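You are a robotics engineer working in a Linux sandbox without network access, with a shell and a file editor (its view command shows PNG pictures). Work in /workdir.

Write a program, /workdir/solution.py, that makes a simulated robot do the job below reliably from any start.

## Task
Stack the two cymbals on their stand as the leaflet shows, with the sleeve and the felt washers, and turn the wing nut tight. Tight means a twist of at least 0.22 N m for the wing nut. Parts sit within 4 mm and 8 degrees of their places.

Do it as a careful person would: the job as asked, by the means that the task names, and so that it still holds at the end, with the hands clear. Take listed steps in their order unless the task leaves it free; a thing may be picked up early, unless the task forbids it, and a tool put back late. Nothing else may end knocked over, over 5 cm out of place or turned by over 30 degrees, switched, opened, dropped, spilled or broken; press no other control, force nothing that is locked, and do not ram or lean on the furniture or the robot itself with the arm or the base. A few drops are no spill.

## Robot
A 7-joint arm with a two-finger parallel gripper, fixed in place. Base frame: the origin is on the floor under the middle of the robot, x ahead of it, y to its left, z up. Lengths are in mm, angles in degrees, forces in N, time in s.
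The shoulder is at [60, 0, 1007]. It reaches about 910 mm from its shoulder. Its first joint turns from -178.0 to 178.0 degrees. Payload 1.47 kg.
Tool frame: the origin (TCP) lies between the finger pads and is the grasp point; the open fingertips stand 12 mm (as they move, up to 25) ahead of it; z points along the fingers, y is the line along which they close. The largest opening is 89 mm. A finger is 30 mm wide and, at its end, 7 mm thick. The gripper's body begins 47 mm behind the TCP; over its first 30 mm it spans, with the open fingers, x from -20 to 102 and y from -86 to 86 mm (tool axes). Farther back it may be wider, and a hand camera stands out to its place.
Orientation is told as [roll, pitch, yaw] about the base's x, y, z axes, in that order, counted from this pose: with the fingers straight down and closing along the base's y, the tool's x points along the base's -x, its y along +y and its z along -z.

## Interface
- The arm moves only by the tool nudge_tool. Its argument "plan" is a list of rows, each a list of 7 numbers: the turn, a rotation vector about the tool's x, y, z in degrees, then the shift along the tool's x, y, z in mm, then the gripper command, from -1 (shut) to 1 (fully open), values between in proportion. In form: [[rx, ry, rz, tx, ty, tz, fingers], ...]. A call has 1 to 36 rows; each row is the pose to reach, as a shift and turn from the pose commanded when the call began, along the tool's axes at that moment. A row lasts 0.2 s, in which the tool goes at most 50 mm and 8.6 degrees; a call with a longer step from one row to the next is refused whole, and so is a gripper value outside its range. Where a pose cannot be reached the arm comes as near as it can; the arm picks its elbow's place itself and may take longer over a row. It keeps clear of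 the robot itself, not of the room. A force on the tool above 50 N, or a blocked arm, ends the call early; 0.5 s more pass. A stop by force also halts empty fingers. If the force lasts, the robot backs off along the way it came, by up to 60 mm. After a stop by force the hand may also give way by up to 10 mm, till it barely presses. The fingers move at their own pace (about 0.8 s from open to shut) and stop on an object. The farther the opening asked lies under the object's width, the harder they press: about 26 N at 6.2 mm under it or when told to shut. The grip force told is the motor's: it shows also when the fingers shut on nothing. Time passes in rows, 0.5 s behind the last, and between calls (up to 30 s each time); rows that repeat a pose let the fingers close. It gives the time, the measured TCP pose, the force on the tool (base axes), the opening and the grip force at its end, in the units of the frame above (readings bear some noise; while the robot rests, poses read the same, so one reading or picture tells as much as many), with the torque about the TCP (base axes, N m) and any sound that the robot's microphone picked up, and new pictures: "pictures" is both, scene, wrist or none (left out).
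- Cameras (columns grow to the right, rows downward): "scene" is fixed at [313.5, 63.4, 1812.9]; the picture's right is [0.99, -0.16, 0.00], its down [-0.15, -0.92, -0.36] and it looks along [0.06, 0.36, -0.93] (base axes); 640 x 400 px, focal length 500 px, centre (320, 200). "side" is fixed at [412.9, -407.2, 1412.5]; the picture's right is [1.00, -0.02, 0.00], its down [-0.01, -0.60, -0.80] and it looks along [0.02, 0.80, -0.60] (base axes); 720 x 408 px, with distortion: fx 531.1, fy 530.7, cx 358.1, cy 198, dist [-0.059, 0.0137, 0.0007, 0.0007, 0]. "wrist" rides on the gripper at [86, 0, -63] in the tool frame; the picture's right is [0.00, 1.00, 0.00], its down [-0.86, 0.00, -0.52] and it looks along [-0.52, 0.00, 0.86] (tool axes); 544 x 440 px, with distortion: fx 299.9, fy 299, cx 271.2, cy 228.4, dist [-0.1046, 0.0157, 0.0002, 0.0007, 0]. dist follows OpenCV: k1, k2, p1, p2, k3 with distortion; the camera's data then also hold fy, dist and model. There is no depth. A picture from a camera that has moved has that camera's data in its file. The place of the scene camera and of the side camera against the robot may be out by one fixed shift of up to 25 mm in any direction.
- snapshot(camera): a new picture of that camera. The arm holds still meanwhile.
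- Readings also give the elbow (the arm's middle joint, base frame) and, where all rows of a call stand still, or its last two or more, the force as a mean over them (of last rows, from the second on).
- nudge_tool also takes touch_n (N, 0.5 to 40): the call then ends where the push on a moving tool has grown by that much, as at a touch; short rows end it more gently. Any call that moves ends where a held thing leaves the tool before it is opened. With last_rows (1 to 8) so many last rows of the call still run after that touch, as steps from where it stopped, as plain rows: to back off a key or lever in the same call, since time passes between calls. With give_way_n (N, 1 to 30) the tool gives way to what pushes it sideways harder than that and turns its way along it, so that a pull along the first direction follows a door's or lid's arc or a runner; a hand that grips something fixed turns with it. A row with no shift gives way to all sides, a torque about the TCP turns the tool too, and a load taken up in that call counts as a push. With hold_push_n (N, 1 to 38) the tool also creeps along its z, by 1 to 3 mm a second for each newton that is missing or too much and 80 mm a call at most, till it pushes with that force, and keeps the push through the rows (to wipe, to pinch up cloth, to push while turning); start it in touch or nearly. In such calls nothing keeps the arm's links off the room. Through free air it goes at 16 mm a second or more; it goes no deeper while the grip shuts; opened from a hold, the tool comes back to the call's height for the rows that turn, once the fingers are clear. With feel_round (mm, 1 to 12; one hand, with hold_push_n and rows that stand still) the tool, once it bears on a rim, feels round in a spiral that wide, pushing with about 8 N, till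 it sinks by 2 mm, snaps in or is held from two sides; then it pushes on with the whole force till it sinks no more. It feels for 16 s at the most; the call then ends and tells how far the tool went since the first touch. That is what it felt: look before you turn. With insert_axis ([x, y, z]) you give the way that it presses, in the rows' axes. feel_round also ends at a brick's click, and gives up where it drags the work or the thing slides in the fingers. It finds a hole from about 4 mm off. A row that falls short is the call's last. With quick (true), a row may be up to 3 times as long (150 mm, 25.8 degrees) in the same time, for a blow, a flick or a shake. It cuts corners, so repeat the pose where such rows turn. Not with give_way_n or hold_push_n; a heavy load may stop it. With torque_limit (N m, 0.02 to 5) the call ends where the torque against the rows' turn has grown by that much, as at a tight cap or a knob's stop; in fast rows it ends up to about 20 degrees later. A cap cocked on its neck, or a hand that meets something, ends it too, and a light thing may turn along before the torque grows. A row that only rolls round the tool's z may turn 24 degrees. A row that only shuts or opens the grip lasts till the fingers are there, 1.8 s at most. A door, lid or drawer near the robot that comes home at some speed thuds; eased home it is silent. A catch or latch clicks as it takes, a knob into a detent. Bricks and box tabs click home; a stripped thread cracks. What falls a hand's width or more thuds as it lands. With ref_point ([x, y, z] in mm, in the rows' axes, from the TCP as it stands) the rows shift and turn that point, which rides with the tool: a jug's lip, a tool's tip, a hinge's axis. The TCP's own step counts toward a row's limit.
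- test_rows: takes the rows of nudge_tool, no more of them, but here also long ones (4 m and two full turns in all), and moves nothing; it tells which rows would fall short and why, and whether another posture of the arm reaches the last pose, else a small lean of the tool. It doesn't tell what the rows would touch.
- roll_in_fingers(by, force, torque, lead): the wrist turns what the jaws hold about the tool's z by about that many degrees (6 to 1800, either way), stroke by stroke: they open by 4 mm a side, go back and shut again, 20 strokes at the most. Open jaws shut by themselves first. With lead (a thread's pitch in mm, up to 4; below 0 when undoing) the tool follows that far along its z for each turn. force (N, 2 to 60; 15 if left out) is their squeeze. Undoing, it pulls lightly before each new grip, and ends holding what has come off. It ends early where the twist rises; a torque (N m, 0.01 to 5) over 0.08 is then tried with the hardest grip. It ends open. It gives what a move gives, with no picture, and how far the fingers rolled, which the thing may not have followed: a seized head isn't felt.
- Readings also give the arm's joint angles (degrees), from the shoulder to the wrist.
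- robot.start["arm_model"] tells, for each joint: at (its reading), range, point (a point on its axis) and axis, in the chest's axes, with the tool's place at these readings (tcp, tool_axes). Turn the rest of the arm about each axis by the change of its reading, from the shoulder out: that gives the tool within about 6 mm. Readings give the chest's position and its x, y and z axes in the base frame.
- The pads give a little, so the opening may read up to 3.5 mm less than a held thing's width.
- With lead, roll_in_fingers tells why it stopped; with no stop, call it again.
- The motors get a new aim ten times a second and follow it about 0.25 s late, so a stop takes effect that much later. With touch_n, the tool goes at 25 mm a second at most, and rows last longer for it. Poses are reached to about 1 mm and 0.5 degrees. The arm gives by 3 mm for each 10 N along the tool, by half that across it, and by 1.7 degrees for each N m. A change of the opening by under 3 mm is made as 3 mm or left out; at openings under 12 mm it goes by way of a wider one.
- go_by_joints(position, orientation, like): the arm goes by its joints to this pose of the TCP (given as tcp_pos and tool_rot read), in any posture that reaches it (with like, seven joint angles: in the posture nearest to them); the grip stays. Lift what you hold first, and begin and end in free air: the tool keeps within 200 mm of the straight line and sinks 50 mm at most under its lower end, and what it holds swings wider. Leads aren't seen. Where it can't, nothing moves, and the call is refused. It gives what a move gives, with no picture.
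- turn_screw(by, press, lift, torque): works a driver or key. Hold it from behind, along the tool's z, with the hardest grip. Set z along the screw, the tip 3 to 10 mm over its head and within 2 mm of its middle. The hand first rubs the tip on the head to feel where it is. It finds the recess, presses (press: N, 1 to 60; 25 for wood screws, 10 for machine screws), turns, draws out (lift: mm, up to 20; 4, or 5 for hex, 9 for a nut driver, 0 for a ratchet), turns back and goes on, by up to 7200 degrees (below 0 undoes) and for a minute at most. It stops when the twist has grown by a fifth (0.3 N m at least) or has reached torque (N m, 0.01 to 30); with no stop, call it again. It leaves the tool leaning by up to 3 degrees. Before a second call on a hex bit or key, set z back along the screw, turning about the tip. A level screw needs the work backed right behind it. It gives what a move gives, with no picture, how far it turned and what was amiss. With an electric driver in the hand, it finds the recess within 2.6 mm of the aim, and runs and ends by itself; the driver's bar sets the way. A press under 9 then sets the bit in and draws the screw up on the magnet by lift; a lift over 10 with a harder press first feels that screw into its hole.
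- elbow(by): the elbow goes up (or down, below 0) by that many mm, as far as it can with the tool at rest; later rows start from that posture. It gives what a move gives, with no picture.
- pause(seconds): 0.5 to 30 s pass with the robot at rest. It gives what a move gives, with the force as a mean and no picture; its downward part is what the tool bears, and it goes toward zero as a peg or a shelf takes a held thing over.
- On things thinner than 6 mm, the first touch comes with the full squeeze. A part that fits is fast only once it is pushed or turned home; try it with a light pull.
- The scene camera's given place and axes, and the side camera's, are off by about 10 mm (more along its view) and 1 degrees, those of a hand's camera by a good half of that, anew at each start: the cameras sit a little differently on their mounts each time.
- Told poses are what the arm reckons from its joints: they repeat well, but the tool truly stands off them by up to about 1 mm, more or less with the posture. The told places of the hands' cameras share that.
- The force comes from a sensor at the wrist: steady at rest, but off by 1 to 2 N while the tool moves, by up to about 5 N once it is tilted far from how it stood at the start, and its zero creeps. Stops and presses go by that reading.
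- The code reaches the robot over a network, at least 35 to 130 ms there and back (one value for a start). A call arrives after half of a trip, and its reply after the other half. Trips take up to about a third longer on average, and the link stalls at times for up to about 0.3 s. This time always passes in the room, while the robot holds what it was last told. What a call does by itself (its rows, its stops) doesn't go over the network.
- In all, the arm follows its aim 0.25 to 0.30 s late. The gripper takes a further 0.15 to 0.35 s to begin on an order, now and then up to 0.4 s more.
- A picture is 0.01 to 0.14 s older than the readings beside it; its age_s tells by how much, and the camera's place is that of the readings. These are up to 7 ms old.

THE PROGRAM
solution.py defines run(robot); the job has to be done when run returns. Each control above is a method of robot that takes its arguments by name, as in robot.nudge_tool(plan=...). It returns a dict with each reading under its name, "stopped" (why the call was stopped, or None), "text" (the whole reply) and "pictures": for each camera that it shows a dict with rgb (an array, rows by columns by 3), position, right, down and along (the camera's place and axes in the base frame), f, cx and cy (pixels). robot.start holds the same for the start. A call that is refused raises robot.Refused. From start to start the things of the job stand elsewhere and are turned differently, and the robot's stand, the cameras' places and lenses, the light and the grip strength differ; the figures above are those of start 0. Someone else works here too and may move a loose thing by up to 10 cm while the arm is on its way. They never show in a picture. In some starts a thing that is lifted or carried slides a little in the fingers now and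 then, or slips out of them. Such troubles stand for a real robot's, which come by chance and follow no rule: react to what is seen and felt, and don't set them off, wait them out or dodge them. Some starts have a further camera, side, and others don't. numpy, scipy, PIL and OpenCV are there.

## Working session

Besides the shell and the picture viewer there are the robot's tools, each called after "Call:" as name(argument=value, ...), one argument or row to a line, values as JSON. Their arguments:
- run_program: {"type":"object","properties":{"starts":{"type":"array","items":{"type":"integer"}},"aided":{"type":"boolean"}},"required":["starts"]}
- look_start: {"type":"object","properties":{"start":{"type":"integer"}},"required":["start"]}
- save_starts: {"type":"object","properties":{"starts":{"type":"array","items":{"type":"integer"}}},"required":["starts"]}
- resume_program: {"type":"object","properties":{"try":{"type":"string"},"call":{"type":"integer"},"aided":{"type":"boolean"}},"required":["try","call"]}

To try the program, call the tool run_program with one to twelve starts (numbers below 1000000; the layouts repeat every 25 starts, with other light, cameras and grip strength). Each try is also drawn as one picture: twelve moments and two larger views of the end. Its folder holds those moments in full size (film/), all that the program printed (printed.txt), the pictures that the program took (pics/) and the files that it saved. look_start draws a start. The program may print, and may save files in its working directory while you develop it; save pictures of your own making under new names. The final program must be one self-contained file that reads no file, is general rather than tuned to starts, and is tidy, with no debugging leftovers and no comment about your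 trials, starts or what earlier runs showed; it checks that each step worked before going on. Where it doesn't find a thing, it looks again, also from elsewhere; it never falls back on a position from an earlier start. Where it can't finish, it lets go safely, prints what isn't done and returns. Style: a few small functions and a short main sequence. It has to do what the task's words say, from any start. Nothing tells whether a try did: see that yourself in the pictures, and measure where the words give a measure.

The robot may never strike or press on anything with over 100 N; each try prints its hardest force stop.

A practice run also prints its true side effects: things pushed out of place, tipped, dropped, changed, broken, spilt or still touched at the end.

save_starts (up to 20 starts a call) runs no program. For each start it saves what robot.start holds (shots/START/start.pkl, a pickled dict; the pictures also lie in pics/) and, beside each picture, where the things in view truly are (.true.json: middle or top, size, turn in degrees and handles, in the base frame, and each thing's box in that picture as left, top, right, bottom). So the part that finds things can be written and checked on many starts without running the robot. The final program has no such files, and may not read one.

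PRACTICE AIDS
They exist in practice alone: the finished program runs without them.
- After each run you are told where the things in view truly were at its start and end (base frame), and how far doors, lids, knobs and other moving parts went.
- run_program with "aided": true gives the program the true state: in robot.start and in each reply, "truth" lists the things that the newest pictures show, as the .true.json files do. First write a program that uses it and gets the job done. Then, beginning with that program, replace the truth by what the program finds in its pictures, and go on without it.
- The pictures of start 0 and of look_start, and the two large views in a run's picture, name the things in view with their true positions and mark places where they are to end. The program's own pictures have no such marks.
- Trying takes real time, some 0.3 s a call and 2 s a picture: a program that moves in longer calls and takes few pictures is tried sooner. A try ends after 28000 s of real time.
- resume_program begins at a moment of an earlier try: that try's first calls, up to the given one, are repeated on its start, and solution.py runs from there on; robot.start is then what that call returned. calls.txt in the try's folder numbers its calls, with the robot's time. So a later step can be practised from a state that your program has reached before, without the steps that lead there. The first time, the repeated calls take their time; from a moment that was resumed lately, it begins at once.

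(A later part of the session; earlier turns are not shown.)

Call:
run_program(
  starts=[237,238,239,240,241,242,243,244,245,246,247,248],
  aided=true,
)

```text
start 237: the program ran to its end; ended at 948 s after 438 calls; force stops 0; side effects: none; picture: runs/037_start237/film.png
truly, at the start (base frame, mm): cymbal stand middle [595.0, 343.0, 823.0], turned -54.0 degrees; cymbal sleeve middle [811.0, -77.0, 766.0], turned -114.0 degrees; red felt washer middle [331.0, 390.0, 755.0], turned -134.0 degrees; large cymbal middle [420.0, 576.0, 800.0], turned -45.0 degrees; black felt washer middle [219.0, 606.0, 746.0], turned 91.0 degrees; small cymbal middle [831.0, 145.0, 801.0], turned -39.0 degrees; black felt washer middle [410.0, 386.0, 746.0], turned 90.0 degrees; wing nut middle [709.0, 66.0, 761.0], turned 141.0 degrees; felt board middle [389.0, 545.0, 779.0], turned -45.0 degrees
truly, at the end (base frame, mm): cymbal stand middle [595.0, 343.0, 823.0], turned -54.0 degrees; cymbal sleeve middle [595.0, 344.0, 867.0], turned -75.0 degrees; red felt washer middle [595.0, 344.0, 861.0], turned -165.0 degrees; large cymbal middle [596.0, 345.0, 857.0], turned -57.0 degrees; black felt washer middle [595.0, 345.0, 874.0], turned 47.0 degrees; small cymbal middle [595.0, 345.0, 873.0], turned -18.0 degrees; black felt washer middle [596.0, 345.0, 888.0], turned -12.0 degrees; wing nut middle [595.0, 343.0, 906.0], turned -50.0 degrees; cymbal board middle [797.0, 102.0, 779.0], turned -39.0 degrees; felt board middle [389.0, 545.0, 779.0], turned -45.0 degrees; cymbal leaflet middle [871.0, 582.0, 873.0], turned -44.0 degrees
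sleeve: the fingers did not get the sleeve
sleeve: the sleeve was not where it was expected
wing nut: the fingers did not get the wing nut

start 238: the program ran to its end; ended at 954 s after 457 calls; force stops 0; side effects: none; picture: runs/037_start238/film.png
truly, at the start (base frame, mm): cymbal stand middle [590.0, 407.0, 823.0], turned -43.0 degrees; cymbal sleeve middle [626.0, 242.0, 762.0], turned 1.0 degrees; red felt washer middle [301.0, 469.0, 755.0], turned 82.0 degrees; large cymbal middle [372.0, 676.0, 800.0], turned -44.0 degrees; black felt washer middle [227.0, 696.0, 751.0], turned 2.0 degrees; small cymbal middle [843.0, 250.0, 801.0], turned -43.0 degrees; black felt washer middle [428.0, 530.0, 746.0], turned -102.0 degrees; wing nut middle [713.0, 67.0, 755.0], turned 91.0 degrees; cymbal board middle [806.0, 210.0, 779.0], turned -43.0 degrees
truly, at the end (base frame, mm): cymbal stand middle [590.0, 407.0, 823.0], turned -44.0 degrees; cymbal sleeve middle [590.0, 408.0, 867.0], turned 15.0 degrees; red felt washer middle [589.0, 408.0, 861.0], turned 61.0 degrees; large cymbal middle [590.0, 408.0, 857.0], turned -59.0 degrees; black felt washer middle [590.0, 409.0, 888.0], turned -70.0 degrees; small cymbal middle [590.0, 409.0, 872.0], turned -10.0 degrees; black felt washer middle [590.0, 409.0, 874.0], turned -106.0 degrees; wing nut middle [590.0, 407.0, 905.0], turned -135.0 degrees; cymbal board middle [806.0, 210.0, 779.0], turned -43.0 degrees; cymbal leaflet middle [799.0, 671.0, 873.0], turned -51.0 degrees; felt board middle [341.0, 643.0, 779.0], turned -44.0 degrees
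first black felt: the fingers did not get the first black felt
first black felt: the first black felt was not where it was expected

start 239: the program ran to its end; ended at 948 s after 452 calls; force stops 0; side effects: none; picture: runs/037_start239/film.png
truly, at the start (base frame, mm): cymbal stand middle [514.0, 278.0, 823.0], turned -29.0 degrees; cymbal sleeve middle [708.0, -132.0, 766.0], turned 54.0 degrees; red felt washer middle [468.0, 529.0, 753.0], turned -175.0 degrees; large cymbal middle [326.0, 533.0, 800.0], turned -39.0 degrees; black felt washer middle [203.0, 389.0, 755.0], turned -74.0 degrees; small cymbal middle [772.0, 110.0, 801.0], turned -44.0 degrees; black felt washer middle [112.0, 604.0, 746.0], turned -149.0 degrees; wing nut middle [629.0, 168.0, 752.0], turned -123.0 degrees; felt board middle [297.0, 498.0, 779.0], turned -39.0 degrees
truly, at the end (base frame, mm): cymbal stand middle [514.0, 278.0, 823.0], turned -29.0 degrees; cymbal sleeve middle [514.0, 279.0, 867.0], turned 100.0 degrees; red felt washer middle [514.0, 279.0, 861.0], turned 75.0 degrees; large cymbal middle [513.0, 279.0, 857.0], turned -58.0 degrees; black felt washer middle [514.0, 278.0, 874.0], turned -118.0 degrees; small cymbal middle [514.0, 279.0, 872.0], turned 6.0 degrees; black felt washer middle [513.0, 279.0, 888.0], turned 159.0 degrees; wing nut middle [514.0, 278.0, 905.0], turned -174.0 degrees; cymbal board middle [734.0, 71.0, 779.0], turned -44.0 degrees; cymbal leaflet middle [782.0, 541.0, 873.0], turned -32.0 degrees; felt board middle [297.0, 498.0, 779.0], turned -39.0 degrees
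wing nut: the fingers did not get the wing nut
wing nut: the arm did not arrive (stopped in row 3: the held thing left the tool; the commanded pose is now the measured one)
wing nut: the fingers did not get the wing nut

start 240: the program ran to its end; ended at 855 s after 404 calls; force stops 0; side effects: none; picture: runs/037_start240/film.png
truly, at the start (base frame, mm): cymbal stand middle [476.0, 302.0, 823.0], turned -53.0 degrees; cymbal sleeve middle [787.0, -28.0, 766.0], turned 170.0 degrees; red felt washer middle [218.0, 673.0, 746.0], turned -101.0 degrees; large cymbal middle [314.0, 541.0, 800.0], turned -45.0 degrees; black felt washer middle [338.0, 376.0, 746.0], turned 18.0 degrees; small cymbal middle [756.0, 129.0, 801.0], turned -40.0 degrees; black felt washer middle [247.0, 432.0, 755.0], turned 73.0 degrees; wing nut middle [530.0, 27.0, 752.0], turned 147.0 degrees
truly, at the end (base frame, mm): cymbal stand middle [476.0, 302.0, 823.0], turned -54.0 degrees; cymbal sleeve middle [476.0, 303.0, 867.0], turned -91.0 degrees; red felt washer middle [477.0, 302.0, 861.0], turned -146.0 degrees; large cymbal middle [476.0, 302.0, 857.0], turned -60.0 degrees; black felt washer middle [475.0, 304.0, 888.0], turned -71.0 degrees; small cymbal middle [476.0, 304.0, 872.0], turned 14.0 degrees; black felt washer middle [475.0, 303.0, 874.0], turned 32.0 degrees; wing nut middle [476.0, 302.0, 905.0], turned -175.0 degrees; cymbal board middle [721.0, 87.0, 779.0], turned -40.0 degrees; felt board middle [283.0, 510.0, 779.0], turned -45.0 degrees; cymbal leaflet middle [762.0, 562.0, 873.0], turned -57.0 degrees

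start 241: the program ran to its end; ended at 867 s after 432 calls; force stops 0; side effects: none; picture: runs/037_start241/film.png
truly, at the start (base frame, mm): cymbal stand middle [626.0, 304.0, 823.0], turned -38.0 degrees; cymbal sleeve middle [751.0, -56.0, 762.0], turned 37.0 degrees; red felt washer middle [382.0, 403.0, 755.0], turned 94.0 degrees; large cymbal middle [419.0, 559.0, 800.0], turned -46.0 degrees; black felt washer middle [217.0, 492.0, 755.0], turned 8.0 degrees; small cymbal middle [855.0, 166.0, 801.0], turned -45.0 degrees; black felt washer middle [199.0, 584.0, 746.0], turned 66.0 degrees; wing nut middle [810.0, 251.0, 761.0], turned 60.0 degrees; felt board middle [387.0, 527.0, 779.0], turned -46.0 degrees
truly, at the end (base frame, mm): cymbal stand middle [626.0, 304.0, 823.0], turned -39.0 degrees; cymbal sleeve middle [626.0, 304.0, 867.0], turned 62.0 degrees; red felt washer middle [626.0, 304.0, 861.0], turned 70.0 degrees; large cymbal middle [626.0, 304.0, 857.0], turned -62.0 degrees; black felt washer middle [625.0, 305.0, 874.0], turned -37.0 degrees; small cymbal middle [625.0, 305.0, 872.0], turned -16.0 degrees; black felt washer middle [625.0, 305.0, 888.0], turned 19.0 degrees; wing nut middle [626.0, 304.0, 905.0], turned 174.0 degrees; cymbal board middle [816.0, 127.0, 779.0], turned -45.0 degrees; cymbal leaflet middle [869.0, 599.0, 873.0], turned -30.0 degrees; felt board middle [387.0, 527.0, 779.0], turned -46.0 degrees

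start 242: the program ran to its end; ended at 797 s after 365 calls; force stops 0; side effects: none; picture: runs/037_start242/film.png
truly, at the start (base frame, mm): cymbal stand middle [405.0, 369.0, 823.0], turned -32.0 degrees; cymbal sleeve middle [559.0, 250.0, 767.0], turned 131.0 degrees; red felt washer middle [-2.0, 602.0, 746.0], turned -14.0 degrees; large cymbal middle [238.0, 595.0, 800.0], turned -45.0 degrees; black felt washer middle [141.0, 509.0, 755.0], turned -150.0 degrees; small cymbal middle [674.0, 209.0, 801.0], turned -33.0 degrees; black felt washer middle [95.0, 615.0, 752.0], turned -71.0 degrees; wing nut middle [545.0, 121.0, 761.0], turned -113.0 degrees
truly, at the end (base frame, mm): cymbal stand middle [405.0, 369.0, 823.0], turned -32.0 degrees; cymbal sleeve middle [406.0, 370.0, 867.0], turned 155.0 degrees; red felt washer middle [406.0, 369.0, 861.0], turned -59.0 degrees; large cymbal middle [406.0, 369.0, 857.0], turned -43.0 degrees; black felt washer middle [405.0, 369.0, 874.0], turned 170.0 degrees; small cymbal middle [406.0, 369.0, 872.0], turned 23.0 degrees; black felt washer middle [406.0, 369.0, 888.0], turned -148.0 degrees; wing nut middle [405.0, 369.0, 905.0], turned 28.0 degrees; cymbal board middle [643.0, 163.0, 779.0], turned -33.0 degrees; felt board middle [206.0, 563.0, 779.0], turned -45.0 degrees; cymbal leaflet middle [669.0, 623.0, 873.0], turned -48.0 degrees

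start 243: the program ran to its end; ended at 981 s after 453 calls; force stops 0; side effects: none; picture: runs/037_start243/film.png
truly, at the start (base frame, mm): cymbal stand middle [557.0, 294.0, 823.0], turned -19.0 degrees; cymbal sleeve middle [732.0, -90.0, 771.0], turned 111.0 degrees; red felt washer middle [334.0, 359.0, 755.0], turned -173.0 degrees; large cymbal middle [385.0, 541.0, 800.0], turned -45.0 degrees; black felt washer middle [148.0, 524.0, 746.0], turned -148.0 degrees; small cymbal middle [822.0, 111.0, 801.0], turned -47.0 degrees; black felt washer middle [506.0, 474.0, 746.0], turned -133.0 degrees; wing nut middle [866.0, -29.0, 749.0], turned -121.0 degrees; felt board middle [353.0, 509.0, 779.0], turned -45.0 degrees
truly, at the end (base frame, mm): cymbal stand middle [557.0, 294.0, 823.0], turned -19.0 degrees; cymbal sleeve middle [558.0, 294.0, 867.0], turned 151.0 degrees; red felt washer middle [558.0, 293.0, 861.0], turned 123.0 degrees; large cymbal middle [558.0, 293.0, 857.0], turned -75.0 degrees; black felt washer middle [557.0, 293.0, 874.0], turned 158.0 degrees; small cymbal middle [557.0, 294.0, 872.0], turned -9.0 degrees; black felt washer middle [558.0, 294.0, 888.0], turned -75.0 degrees; wing nut middle [557.0, 294.0, 905.0], turned -174.0 degrees; cymbal leaflet middle [818.0, 496.0, 873.0], turned -51.0 degrees; cymbal board middle [782.0, 73.0, 779.0], turned -47.0 degrees; felt board middle [354.0, 506.0, 779.0], turned -44.0 degrees
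red felt: the fingers did not get the red felt
red felt: the red felt did not go over the rod
red felt: the red felt was not where it was expected

start 244: the program ran to its end; ended at 779 s after 396 calls; force stops 0; side effects: none; picture: runs/037_start244/film.png
truly, at the start (base frame, mm): cymbal stand middle [463.0, 311.0, 823.0], turned -73.0 degrees; cymbal sleeve middle [741.0, -45.0, 762.0], turned 151.0 degrees; red felt washer middle [333.0, 447.0, 746.0], turned 159.0 degrees; large cymbal middle [279.0, 576.0, 800.0], turned -45.0 degrees; black felt washer middle [122.0, 636.0, 746.0], turned -30.0 degrees; small cymbal middle [719.0, 148.0, 801.0], turned -47.0 degrees; black felt washer middle [248.0, 418.0, 755.0], turned -64.0 degrees; wing nut middle [697.0, 33.0, 761.0], turned 33.0 degrees; felt board middle [247.0, 545.0, 779.0], turned -45.0 degrees; cymbal board middle [680.0, 110.0, 779.0], turned -47.0 degrees
truly, at the end (base frame, mm): cymbal stand middle [463.0, 311.0, 823.0], turned -73.0 degrees; cymbal sleeve middle [463.0, 311.0, 867.0], turned -170.0 degrees; red felt washer middle [464.0, 311.0, 861.0], turned -104.0 degrees; large cymbal middle [464.0, 310.0, 857.0], turned -47.0 degrees; black felt washer middle [464.0, 311.0, 888.0], turned -89.0 degrees; small cymbal middle [464.0, 310.0, 872.0], turned 8.0 degrees; black felt washer middle [464.0, 311.0, 874.0], turned -98.0 degrees; wing nut middle [463.0, 311.0, 905.0], turned -176.0 degrees; cymbal board middle [680.0, 110.0, 779.0], turned -47.0 degrees; cymbal leaflet middle [706.0, 593.0, 873.0], turned -29.0 degrees; felt board middle [247.0, 545.0, 779.0], turned -45.0 degrees

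start 245: the program ran to its end; ended at 888 s after 418 calls; force stops 0; side effects: none; picture: runs/037_start245/film.png
truly, at the start (base frame, mm): cymbal stand middle [503.0, 364.0, 823.0], turned -41.0 degrees; cymbal sleeve middle [670.0, 97.0, 771.0], turned 86.0 degrees; red felt washer middle [257.0, 370.0, 746.0], turned 175.0 degrees; large cymbal middle [288.0, 595.0, 800.0], turned -48.0 degrees; black felt washer middle [139.0, 495.0, 755.0], turned -135.0 degrees; small cymbal middle [768.0, 182.0, 801.0], turned -42.0 degrees; black felt washer middle [236.0, 473.0, 755.0], turned 67.0 degrees; wing nut middle [746.0, 83.0, 761.0], turned -70.0 degrees; felt board middle [254.0, 565.0, 779.0], turned -48.0 degrees
truly, at the end (base frame, mm): cymbal stand middle [503.0, 364.0, 823.0], turned -41.0 degrees; cymbal sleeve middle [503.0, 364.0, 867.0], turned 109.0 degrees; red felt washer middle [503.0, 364.0, 861.0], turned 149.0 degrees; large cymbal middle [503.0, 363.0, 857.0], turned -63.0 degrees; black felt washer middle [503.0, 363.0, 874.0], turned 130.0 degrees; small cymbal middle [503.0, 363.0, 872.0], turned -2.0 degrees; black felt washer middle [503.0, 364.0, 888.0], turned 30.0 degrees; wing nut middle [503.0, 364.0, 905.0], turned 174.0 degrees; cymbal leaflet middle [729.0, 605.0, 873.0], turned -35.0 degrees; cymbal board middle [732.0, 141.0, 779.0], turned -42.0 degrees; felt board middle [254.0, 565.0, 779.0], turned -48.0 degrees
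first black felt: the fingers did not get the first black felt
first black felt: the fingers did not get the first black felt
first black felt: the fingers did not get the first black felt

start 246: the program ran to its end; ended at 837 s after 404 calls; force stops 0; side effects: none; picture: runs/037_start246/film.png
truly, at the start (base frame, mm): cymbal stand middle [521.0, 336.0, 823.0], turned -77.0 degrees; cymbal sleeve middle [647.0, 183.0, 767.0], turned 31.0 degrees; red felt washer middle [274.0, 400.0, 755.0], turned -129.0 degrees; large cymbal middle [366.0, 572.0, 800.0], turned -44.0 degrees; black felt washer middle [162.0, 595.0, 746.0], turned -84.0 degrees; small cymbal middle [780.0, 145.0, 801.0], turned -45.0 degrees; black felt washer middle [380.0, 412.0, 751.0], turned 131.0 degrees; wing nut middle [706.0, -43.0, 761.0], turned 147.0 degrees; felt board middle [335.0, 540.0, 779.0], turned -44.0 degrees
truly, at the end (base frame, mm): cymbal stand middle [521.0, 336.0, 823.0], turned -77.0 degrees; cymbal sleeve middle [520.0, 336.0, 867.0], turned 53.0 degrees; red felt washer middle [521.0, 336.0, 861.0], turned -156.0 degrees; large cymbal middle [521.0, 336.0, 857.0], turned -56.0 degrees; black felt washer middle [521.0, 337.0, 887.0], turned -128.0 degrees; small cymbal middle [520.0, 335.0, 872.0], turned -6.0 degrees; black felt washer middle [521.0, 336.0, 874.0], turned 158.0 degrees; wing nut middle [521.0, 336.0, 905.0], turned -63.0 degrees; cymbal leaflet middle [771.0, 577.0, 873.0], turned -58.0 degrees; cymbal board middle [741.0, 106.0, 779.0], turned -45.0 degrees; felt board middle [335.0, 540.0, 779.0], turned -44.0 degrees

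start 247: the program ran to its end; ended at 839 s after 395 calls; force stops 0; side effects: none; picture: runs/037_start247/film.png
truly, at the start (base frame, mm): cymbal stand middle [578.0, 304.0, 823.0], turned -37.0 degrees; cymbal sleeve middle [689.0, 105.0, 771.0], turned -4.0 degrees; red felt washer middle [270.0, 426.0, 755.0], turned -45.0 degrees; large cymbal middle [385.0, 541.0, 800.0], turned -45.0 degrees; black felt washer middle [352.0, 317.0, 746.0], turned 70.0 degrees; small cymbal middle [820.0, 111.0, 801.0], turned -59.0 degrees; black felt washer middle [384.0, 380.0, 752.0], turned 158.0 degrees; wing nut middle [743.0, -71.0, 753.0], turned 171.0 degrees; cymbal board middle [772.0, 84.0, 779.0], turned -59.0 degrees
truly, at the end (base frame, mm): cymbal stand middle [577.0, 304.0, 823.0], turned -37.0 degrees; cymbal sleeve middle [577.0, 305.0, 867.0], turned 10.0 degrees; red felt washer middle [578.0, 304.0, 861.0], turned -86.0 degrees; large cymbal middle [578.0, 304.0, 857.0], turned -73.0 degrees; black felt washer middle [578.0, 306.0, 888.0], turned -7.0 degrees; small cymbal middle [578.0, 305.0, 872.0], turned -22.0 degrees; black felt washer middle [578.0, 305.0, 874.0], turned 66.0 degrees; wing nut middle [577.0, 304.0, 905.0], turned 172.0 degrees; cymbal board middle [772.0, 84.0, 779.0], turned -59.0 degrees; cymbal leaflet middle [832.0, 566.0, 873.0], turned -34.0 degrees; felt board middle [353.0, 510.0, 779.0], turned -45.0 degrees

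start 248: the program ran to its end; ended at 806 s after 413 calls; force stops 0; side effects: none; picture: runs/037_start248/film.png
truly, at the start (base frame, mm): cymbal stand middle [523.0, 261.0, 823.0], turned -58.0 degrees; cymbal sleeve middle [670.0, -51.0, 771.0], turned -33.0 degrees; red felt washer middle [233.0, 363.0, 755.0], turned -62.0 degrees; large cymbal middle [353.0, 506.0, 800.0], turned -44.0 degrees; black felt washer middle [186.0, 565.0, 746.0], turned 74.0 degrees; small cymbal middle [801.0, 65.0, 801.0], turned -44.0 degrees; black felt washer middle [287.0, 290.0, 753.0], turned 16.0 degrees; wing nut middle [728.0, 201.0, 752.0], turned -47.0 degrees; felt board middle [321.0, 473.0, 779.0], turned -44.0 degrees; cymbal leaflet middle [808.0, 492.0, 873.0], turned -61.0 degrees
truly, at the end (base frame, mm): cymbal stand middle [523.0, 262.0, 823.0], turned -58.0 degrees; cymbal sleeve middle [523.0, 262.0, 867.0], turned -3.0 degrees; red felt washer middle [523.0, 262.0, 861.0], turned -96.0 degrees; large cymbal middle [523.0, 261.0, 857.0], turned -60.0 degrees; black felt washer middle [523.0, 262.0, 888.0], turned 18.0 degrees; small cymbal middle [523.0, 261.0, 872.0], turned 9.0 degrees; black felt washer middle [523.0, 262.0, 874.0], turned -17.0 degrees; wing nut middle [523.0, 262.0, 905.0], turned 139.0 degrees; cymbal leaflet middle [808.0, 492.0, 873.0], turned -61.0 degrees; cymbal board middle [763.0, 26.0, 779.0], turned -44.0 degrees; felt board middle [321.0, 474.0, 779.0], turned -44.0 degrees
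```

```bash
cd /workdir; ls; ls dev; cat dev/mk.sh; wc -l src/*.py; cat dev/sum.sh; cat dev/L.sh
```

```text
dev
pics
runs
shots
solution.py
src
start0
L.sh
base.py
base2.py
c.sh
collect.py
collect2.py
debug.py
ed.py
explore1.py
explore2.py
leaf.py
lg.sh
m_scene_0.png
m_scene_18.png
m_scene_9.png
m_side_0.png
m_side_18.png
m_side_9.png
meas.py
mk.sh
mont.py
off.py
off2.py
shapes.py
show.py
sol_023.py
src_022
starts.txt
sum.sh
t1.py
t10.py
t11.py
t12.py
t13.py
t14.py
t15.py
t16.py
t17.py
t18.py
t19.py
t2.py
t20.py
t21.py
t3.py
t4.py
t5.py
t6.py
t7.py
t8.py
t9.py
tr.py
v.png
v0.png
v1.png
v2.png
vis.py
#!/bin/bash
cd /workdir; cat src/[a-z]_*.py > solution.py; [ "$1" = clean ] || cat dev/debug.py >> solution.py
python3 -c "import ast;ast.parse(open('solution.py').read())"
  132 src/a_geo.py
  117 src/b_parts.py
  182 src/c_vision.py
   84 src/d_arm.py
  175 src/e_job.py
  338 src/f_steps.py
 1028 total
#!/bin/bash
for r in "$@"; do echo -n "#### $r"; awk '{ if ($0 ~ /^  [0-9]/) {n=$1; if ($3!=last) {if (last ~ /tap_past|tighten|set_down|flat/ && (c>2 || last !~ /tap/)) printf "%s:%d@%d ", substr(last,1,3), c, n; c=0; last=$3}; c++; if ($3=="hover_over_rod" && match($0,/hand \[.*\]/)) {h=substr($0,RSTART+5); gsub(/ +/," ",h); printf "%s ", h}} else if ($0 ~ /^SETBACK in put_on/) printf "!!%s@%d ", substr($0,19,70), n; else if ($0 ~ /^follow True/) printf "!!moved@%d ", n; else if ($0 ~ /^recognise/) printf "r%s ", substr($2,2); else if ($0 ~ /^==/ && $0!=p) {p=$0; printf "\n%s: ", $2} }' /workdir/runs/$r/log.txt | sed -e 's/the arm did not arrive (stopped in row [0-9]*: the held thing[a-z ]*/SLIPOUT/g' -e 's/the [a-z ]* was not where it was expected/NOTTHERE/g'; echo; done
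#!/bin/bash
awk -v a=$2 -v b=$3 '{ if ($0 ~ /^  [0-9]/) n=$1; if (n>=a && n<=b) print }' /workdir/runs/$1/log.txt | sed -e 's/  */ /g' -e 's/ M[-0-9.]*//' -e 's/ J\[[^]]*\]//' | grep -v "look_from\|^SETBACK in put_on\|^follow False" | cut -c1-${4:-170}; echo
```

```bash
cd /workdir; cat src/a_geo.py src/b_parts.py src/d_arm.py
```

```text
"""Stacks two cymbals, a sleeve and three felts on their stand and turns the wing nut tight.

Things are found with the wrist camera by fitting edge models to its pictures; the camera's mount is
calibrated on the stand first. Lengths are in mm, angles in degrees, forces in N.
"""
from itertools import product
from typing import NamedTuple

import cv2
import numpy as np
from scipy import ndimage
from scipy.spatial import ConvexHull
from scipy.spatial.transform import Rotation

norm = np.linalg.norm
UP = np.array([0, 0, 1.])
SHOULDER = np.array([60, 0, 1007.])
FINGERS_DOWN = np.diag([-1., 1, -1])
CAMERA = np.array([86, 0, -63.])        # in the tool frame
OPEN = 88.9


class Setback(Exception):
    """A step did not work; the text says why."""


# Geometry

class Pose(NamedTuple):
    p: np.ndarray
    R: np.ndarray = np.eye(3)

    def __call__(self, points):
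        return self.p + points @ self.R.T

    def __matmul__(self, other):
        return Pose(self(other.p), self.R @ other.R)

    def inverse(self):
        return Pose(-self.p @ self.R, self.R.T)

    def shifted(self, by):
        return Pose(self.p + by, self.R)

    def back(self, by):
        return self.shifted(-by * self.R[:, 2])


def turn(vector):
    return Rotation.from_rotvec(vector, degrees=True).as_matrix()


def vector_of(R):
    return Rotation.from_matrix(R).as_rotvec(degrees=True)


def angle(a, b):
    return np.degrees(np.arctan2(norm(np.cross(a, b)), a @ b))


def heading(a):
    return np.array([np.cos(np.radians(a)), np.sin(np.radians(a)), 0])


def apart(a, b):
    return norm((a - b)[..., :2], axis=-1)


def bearing(p):
    return np.degrees(np.arctan2(p[1] - SHOULDER[1], p[0] - SHOULDER[0]))


def polar(a, r, z):
    return np.r_[SHOULDER[:2], z] + r * heading(a)


def spiral(pitch, rings):
    return [k * pitch * heading(a) for k in range(rings + 1) for a in np.linspace(0, 360, max(1, 6 * k), endpoint=False)]


def down(a, yaw=0, lean=0):
    """Fingers down at bearing a: the camera points outward but for yaw, the tips lean outward."""
    return turn(lean * heading(a - 90)) @ turn(UP * (a + yaw + 180)) @ FINGERS_DOWN


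def twist(tool):
    """The tool's turn away from the wrist's middle posture."""
    return vector_of(down(bearing(tool.p)).T @ tool.R)


def stretch(tool):
    """Distance from the shoulder to the wrist; the straight arm gives 649."""
    v = tool.back(247).p - SHOULDER
    along = v @ tool.R[:, 2]
    return np.hypot(np.sqrt(v @ v - along ** 2) - 76, along)


def drawn_in(tool, reach):
    while stretch(tool) > reach:
        tool = tool.shifted(-2 * heading(bearing(tool.p)))
    return tool


def between(a, b, step, spin):
    """Poses from a to b that go round the shoulder and keep off the last joint's ends."""
    ends = [np.r_[bearing(t.p), apart(t.p, SHOULDER), t.p[2], twist(t)] for t in (a, b)]
    count, reach = 1, max(635, stretch(a), stretch(b)) + 1
    while True:
        way = [drawn_in(Pose(polar(*q[:3]), down(q[0]) @ turn(q[3:])), reach) for q in np.linspace(*ends, count + 1)]
        excess = max(max(norm(t.p - s.p) / step, norm(vector_of(s.R.T @ t.R)) / spin) for s, t in zip(way, way[1:]))
        if excess <= 1:
            return way[1:]
        count = int(np.ceil(count * excess))


def tip(width):
    """How far the fingertips stand ahead of the TCP."""
    return np.sqrt(55 ** 2 - (width / 2 - 9) ** 2) - 29.7


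def finger(width, side):
    outline = (0, 38), (0, 0), (7, 0), (10, 11), (13, 22), (22, 34), (32, 47), (42, 60), (15, 70)
    return np.array([[x, side * (width / 2 + y), tip(width) - z] for x in (-15, -5, 5, 15) for y, z in outline])


def hand(width):
    """Points on the fingers, the housing and the camera, in the tool frame."""
    housing = [[44, 57, 0] * heading(a) - UP * z for a in range(0, 360, 15) for z in range(66, 300, 15)]
    camera = [[x, y, -42] for x in range(-24, 110, 12) for y in range(-30, 31, 12)]
    return np.vstack([finger(width, 1), finger(width, -1), housing, camera])


# The things of the job

class Shape:
    """A union of convex pieces, kept as face planes and as points along the edges.

    On a polished thing the slight edges show too when seen from the front, as streaks of light.
    """

    def __init__(self, *pieces, polished=False):
        self.pieces, self.corners, self.planes, rows = pieces, np.vstack(pieces), [], []
        for corners in pieces:
            hull = ConvexHull(corners)
            self.planes.append(np.unique(hull.equations.round(3), axis=0))
            for (face, k), other in np.ndenumerate(hull.neighbors):
                n, m = hull.equations[[face, other], :3]
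                a, b = corners[np.delete(hull.simplices[face], k)]
                if face < other and n @ m < .9999:
                    count = int(norm(b - a) / 3 + .9)
                    rows += [(a + (b - a) * (i + .5) / count, (b - a) / norm(b - a), n, m) for i in range(count)]
        self.points, self.along, self.left, self.right = np.moveaxis(rows, 1, 0)
        self.least_facing = np.where((self.left * self.right).sum(1) < .7, 0, .65 if polished else 1)

    def edges(self, eye):
        """The outline and the sharp edges that show from eye: points and directions."""
        sight = eye - self.points
        left, right = (self.left * sight).sum(1), (self.right * sight).sum(1)
        i = np.flatnonzero((left * right < 0) | (left > self.least_facing * norm(sight, axis=1)))
        for planes in self.planes:
            rate = sight[i] @ planes[:, :3].T + 1e-9
            t = -(self.points[i] @ planes[:, :3].T + planes[:, 3]) / rate
            i = i[np.where(rate < 0, t, 0).max(1) + .002 > np.where(rate > 0, t, 1).min(1)]
        return self.points[i], self.along[i]


def lathe(*profile):
    angles = np.linspace(0, 360, int(20 + .6 * profile[0][0]), endpoint=False)
    return np.array([r * heading(a) + UP * z for r, z in profile for a in angles])


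def drum(r, low, high):
    return lathe((r, low), (r, high))


def circle(r, z):
    return drum(r, z - .02, z + .02)


def wing(side):
    outline = (7.2, 12.6), (18.5, 22.4), (22.2, 22.4), (24.2, 16.4), (17, 5.8), (9.5, 3.2)
    return np.array([[side * x, y, z] for x, z in outline for y in (-2, 2)])


def cymbal(r, drop):
    return Shape(lathe((r, -drop), (35, -9)), lathe((35, -9), (23, .5), (12, 2)))


class Grip(NamedTuple):
    centre: float       # height on the part's axis at which the pads close
    bite: float         # how far the fingertips reach past where the pads first bear
    width: float
    squeeze: float      # the opening asked
    turns: tuple        # ways to turn the closing line: about the part's axis, then towards it
    pitches: range = range(-170, 171, 10)       # ways to turn the hand about the closing line
    short: float = 0    # how far short of the axis the pads first bear


class Part(NamedTuple):
    """The origin of a part is the lower mouth of its hole."""
    name: str
    shape: Shape
    colour: str
    seat: float         # height of the origin over the stand's foot, once the part is on
    lies: tuple         # ways to lie: tilt, number of headings, spins about its axis
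    grips: tuple = ()
    rim: tuple = ()     # of a cymbal: radius, and depth below the origin
    soft: bool = False
    lean: float = 0     # its tilt as it goes on, which keeps the lower finger clear


BOARD, POST_TOP, SLEEVE_TOP, ROD_TOP, NUT_HOME = 9, 69, 149, 167, 153.5
TIGHT = .38     # N m, with a good margin over the 0.22 that are asked
FOOT = Shape(drum(81.5, 0, 9))
STAND = Shape(*FOOT.pieces, circle(13.1, 105), lathe((3.8, 137), (3.8, 166.2), (3.2, ROD_TOP)))
POST = Shape(drum(16, -60, 0), drum(5, 0, 10))
ALL_ROUND, HALF_TURN = tuple((yaw, 0) for yaw in range(0, 360, 15)), range(0, 180, 15)
FLAT = 0, 1, (0,)
FELT = dict(shape=Shape(drum(19, .8, 11.5), circle(7.3, 11.5)), lies=(FLAT, (22, 6, (0,)), (90, 12, (0,))),
            grips=(Grip(7, 5, 38, 29, ALL_ROUND),), soft=True)
SLEEVE = Part('sleeve', Shape(drum(19, .8, 9.2), lathe((5.5, 9), (5.5, 42), (4.8, 44.6))), 'black', 105,
              (FLAT, (22, 8, (0,)), (90, 18, (0,)), (111, 18, (0,))), (Grip(28, 11, 11.4, 0, ALL_ROUND),))
BY_HUB = Grip(8, 5.5, 21, 0, ((0, 0), (180, 0)))
BY_WING_TIPS = Grip(16.4, 8, 48.5, 40, ((90, 0), (270, 0)))
BY_HUB_FACES = Grip(6.5, 6, 12.2, 0, tuple(product((0, 180), (90, -90))), range(1), short=10.3)
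NUT = Part('wing nut', Shape(drum(10.3, .4, 12.6), circle(4.2, .4), circle(4.2, 12.6), wing(1), wing(-1), polished=True),
           'steel', 162.5,
           ((0, 1, HALF_TURN), (28, 6, HALF_TURN), (90, 24, (-20, 0, 20)), (110, 24, (0,)), (129, 24, (0,)), (180, 1, HALF_TURN)),
           (BY_HUB, BY_WING_TIPS, BY_HUB_FACES))
STACK = (SLEEVE,
         Part('red felt', colour='red', seat=115, **FELT),
         Part('large cymbal', cymbal(100, 18.7), 'brass', 127, (FLAT,), rim=(100, 20), lean=4),
         Part('first black felt', colour='black', seat=129, **FELT),
         Part('small cymbal', cymbal(75, 15), 'brass', 141, (FLAT,), rim=(75, 17), lean=10),
         Part('second black felt', colour='black', seat=143, **FELT),
         NUT)


def resting(part, table):
    """The poses in which a part may lie, but for its place on the table."""
    poses = [Pose(UP * (table + POST_TOP))] if part.rim else []
    for tilt, headings, spins in part.lies:
        for yaw, spin in product(range(0, 360, 360 // headings), spins):
            R = turn(UP * yaw) @ turn([tilt, 0, 0]) @ turn(UP * spin)
            floor = table - (part.shape.corners @ R[2]).min()
            poses += [Pose(UP * (floor + lift), R) for lift in ([0] if 0 < tilt < 60 else [0, BOARD])]
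    return poses


# Moving

class Arm:
    def __init__(self, robot):
        self.robot, self.width, self.mount = robot, OPEN, np.zeros(6)
        self.read(robot.start)

    def read(self, reply):
        self.reply, self.gap = reply, reply['gripper_width']
        R = Rotation.from_euler('xyz', reply['tool_rot'], degrees=True).as_matrix()
        self.pose = Pose(np.array(reply['tcp_pos']), R @ FINGERS_DOWN)

    def move(self, *poses, width=None, step=45, spin=8.3, **options):
        """Goes through the poses, with one opening or one for each; tells whether it arrived."""
        way = []
        widths = np.broadcast_to(self.width if width is None else width, len(poses))
        for a, b, w in zip((self.pose, *poses), poses, widths):
            way += [(pose, min(w, OPEN)) for pose in between(a, b, step, spin)]
        self.width, way = way[-1][1], way + way[-1:]
        for rows in (way[i:i + 36] for i in range(0, len(way), 36)):
            steps = [(self.pose.inverse() @ pose, w) for pose, w in rows]
            self.read(self.robot.nudge_tool(plan=[[*vector_of(t.R), *t.p, 2 * w / OPEN - 1] for t, w in steps], **options))
            if self.reply['stopped'] or norm(self.pose.p - rows[-1][0].p) > 8:
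                return False
        return norm(vector_of(self.pose.R.T @ poses[-1].R)) < 4

    def go(self, *poses, **options):
        if not self.move(*poses, **options):
            raise Setback(f"the arm did not arrive ({self.reply['stopped'] or 'out of reach'})")

    def feel(self, pose, force=3):
        """A slow move that ends at a touch; gives the way left."""
        return 0 if self.move(pose, step=3, touch_n=force) else norm(self.pose.p - pose.p)

    def grip(self, width):
        self.go(self.pose, width=width)

    def holds(self):
        return self.gap > self.width + 1.2

    def overhead(self, tool):
        """The pose over this one in which the hand clears everything, drawn in as far as reach asks."""
        return drawn_in(tool.shifted(UP * max(0, 1010 - tool.p[2])), 620)

    def untwist(self, a):
        """Goes up and over to the arm's middle posture at bearing a."""
        self.go(self.overhead(self.pose))
        home = Pose(polar(a, 480, 1060), down(a))
        angles = Rotation.from_matrix(home.R @ FINGERS_DOWN).as_euler('xyz', degrees=True)
        self.read(self.robot.go_by_joints(position=home.p.tolist(), orientation=angles.tolist(), like=[a, 0, 0, 90, 0, 90, 0]))

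    def travel(self, goal, width=None):
        """Up, across and down to goal; an empty hand straightens the elbow on the way."""
        joints = self.reply['joint angles']
        if not self.holds() and max(abs(joints[2]), abs(joints[4])) > 30:
            self.untwist(bearing(goal.p))
        self.go(self.overhead(self.pose), self.overhead(goal), goal, width=[self.width] + 2 * [width or self.width])

    def look(self, in_the_way=()):
        fingers = [self.pose(finger(self.gap, side)) for side in (-1, 1)]
        return View(self.robot.snapshot(camera='wrist')['pictures']['wrist'], self.mount, [*fingers, *in_the_way])

    def look_from(self, poses, in_the_way=()):
        views = []
        for pose in poses:
            (self.go if views else self.travel)(pose, width=OPEN)
            views.append(self.look(in_the_way))
        return views


def hover(point, yaw, distance, lean=0, side=0):
    """The tool pointing at a point from above, leaning outward as far as reach asks."""
    for lean in range(lean, 60, 3):
        tool = Pose(point, turn(side * heading(bearing(point))) @ down(bearing(point), yaw, lean)).back(distance)
        if stretch(tool) < 630:
            return tool
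    raise Setback('a thing is out of reach')


def overview(bearings, r):
    """Tool poses from which the camera looks straight down on the table."""
    return [Pose(polar(a, r, 1150), down(a, 0, 31)) @ Pose(-CAMERA) for a in bearings]
```

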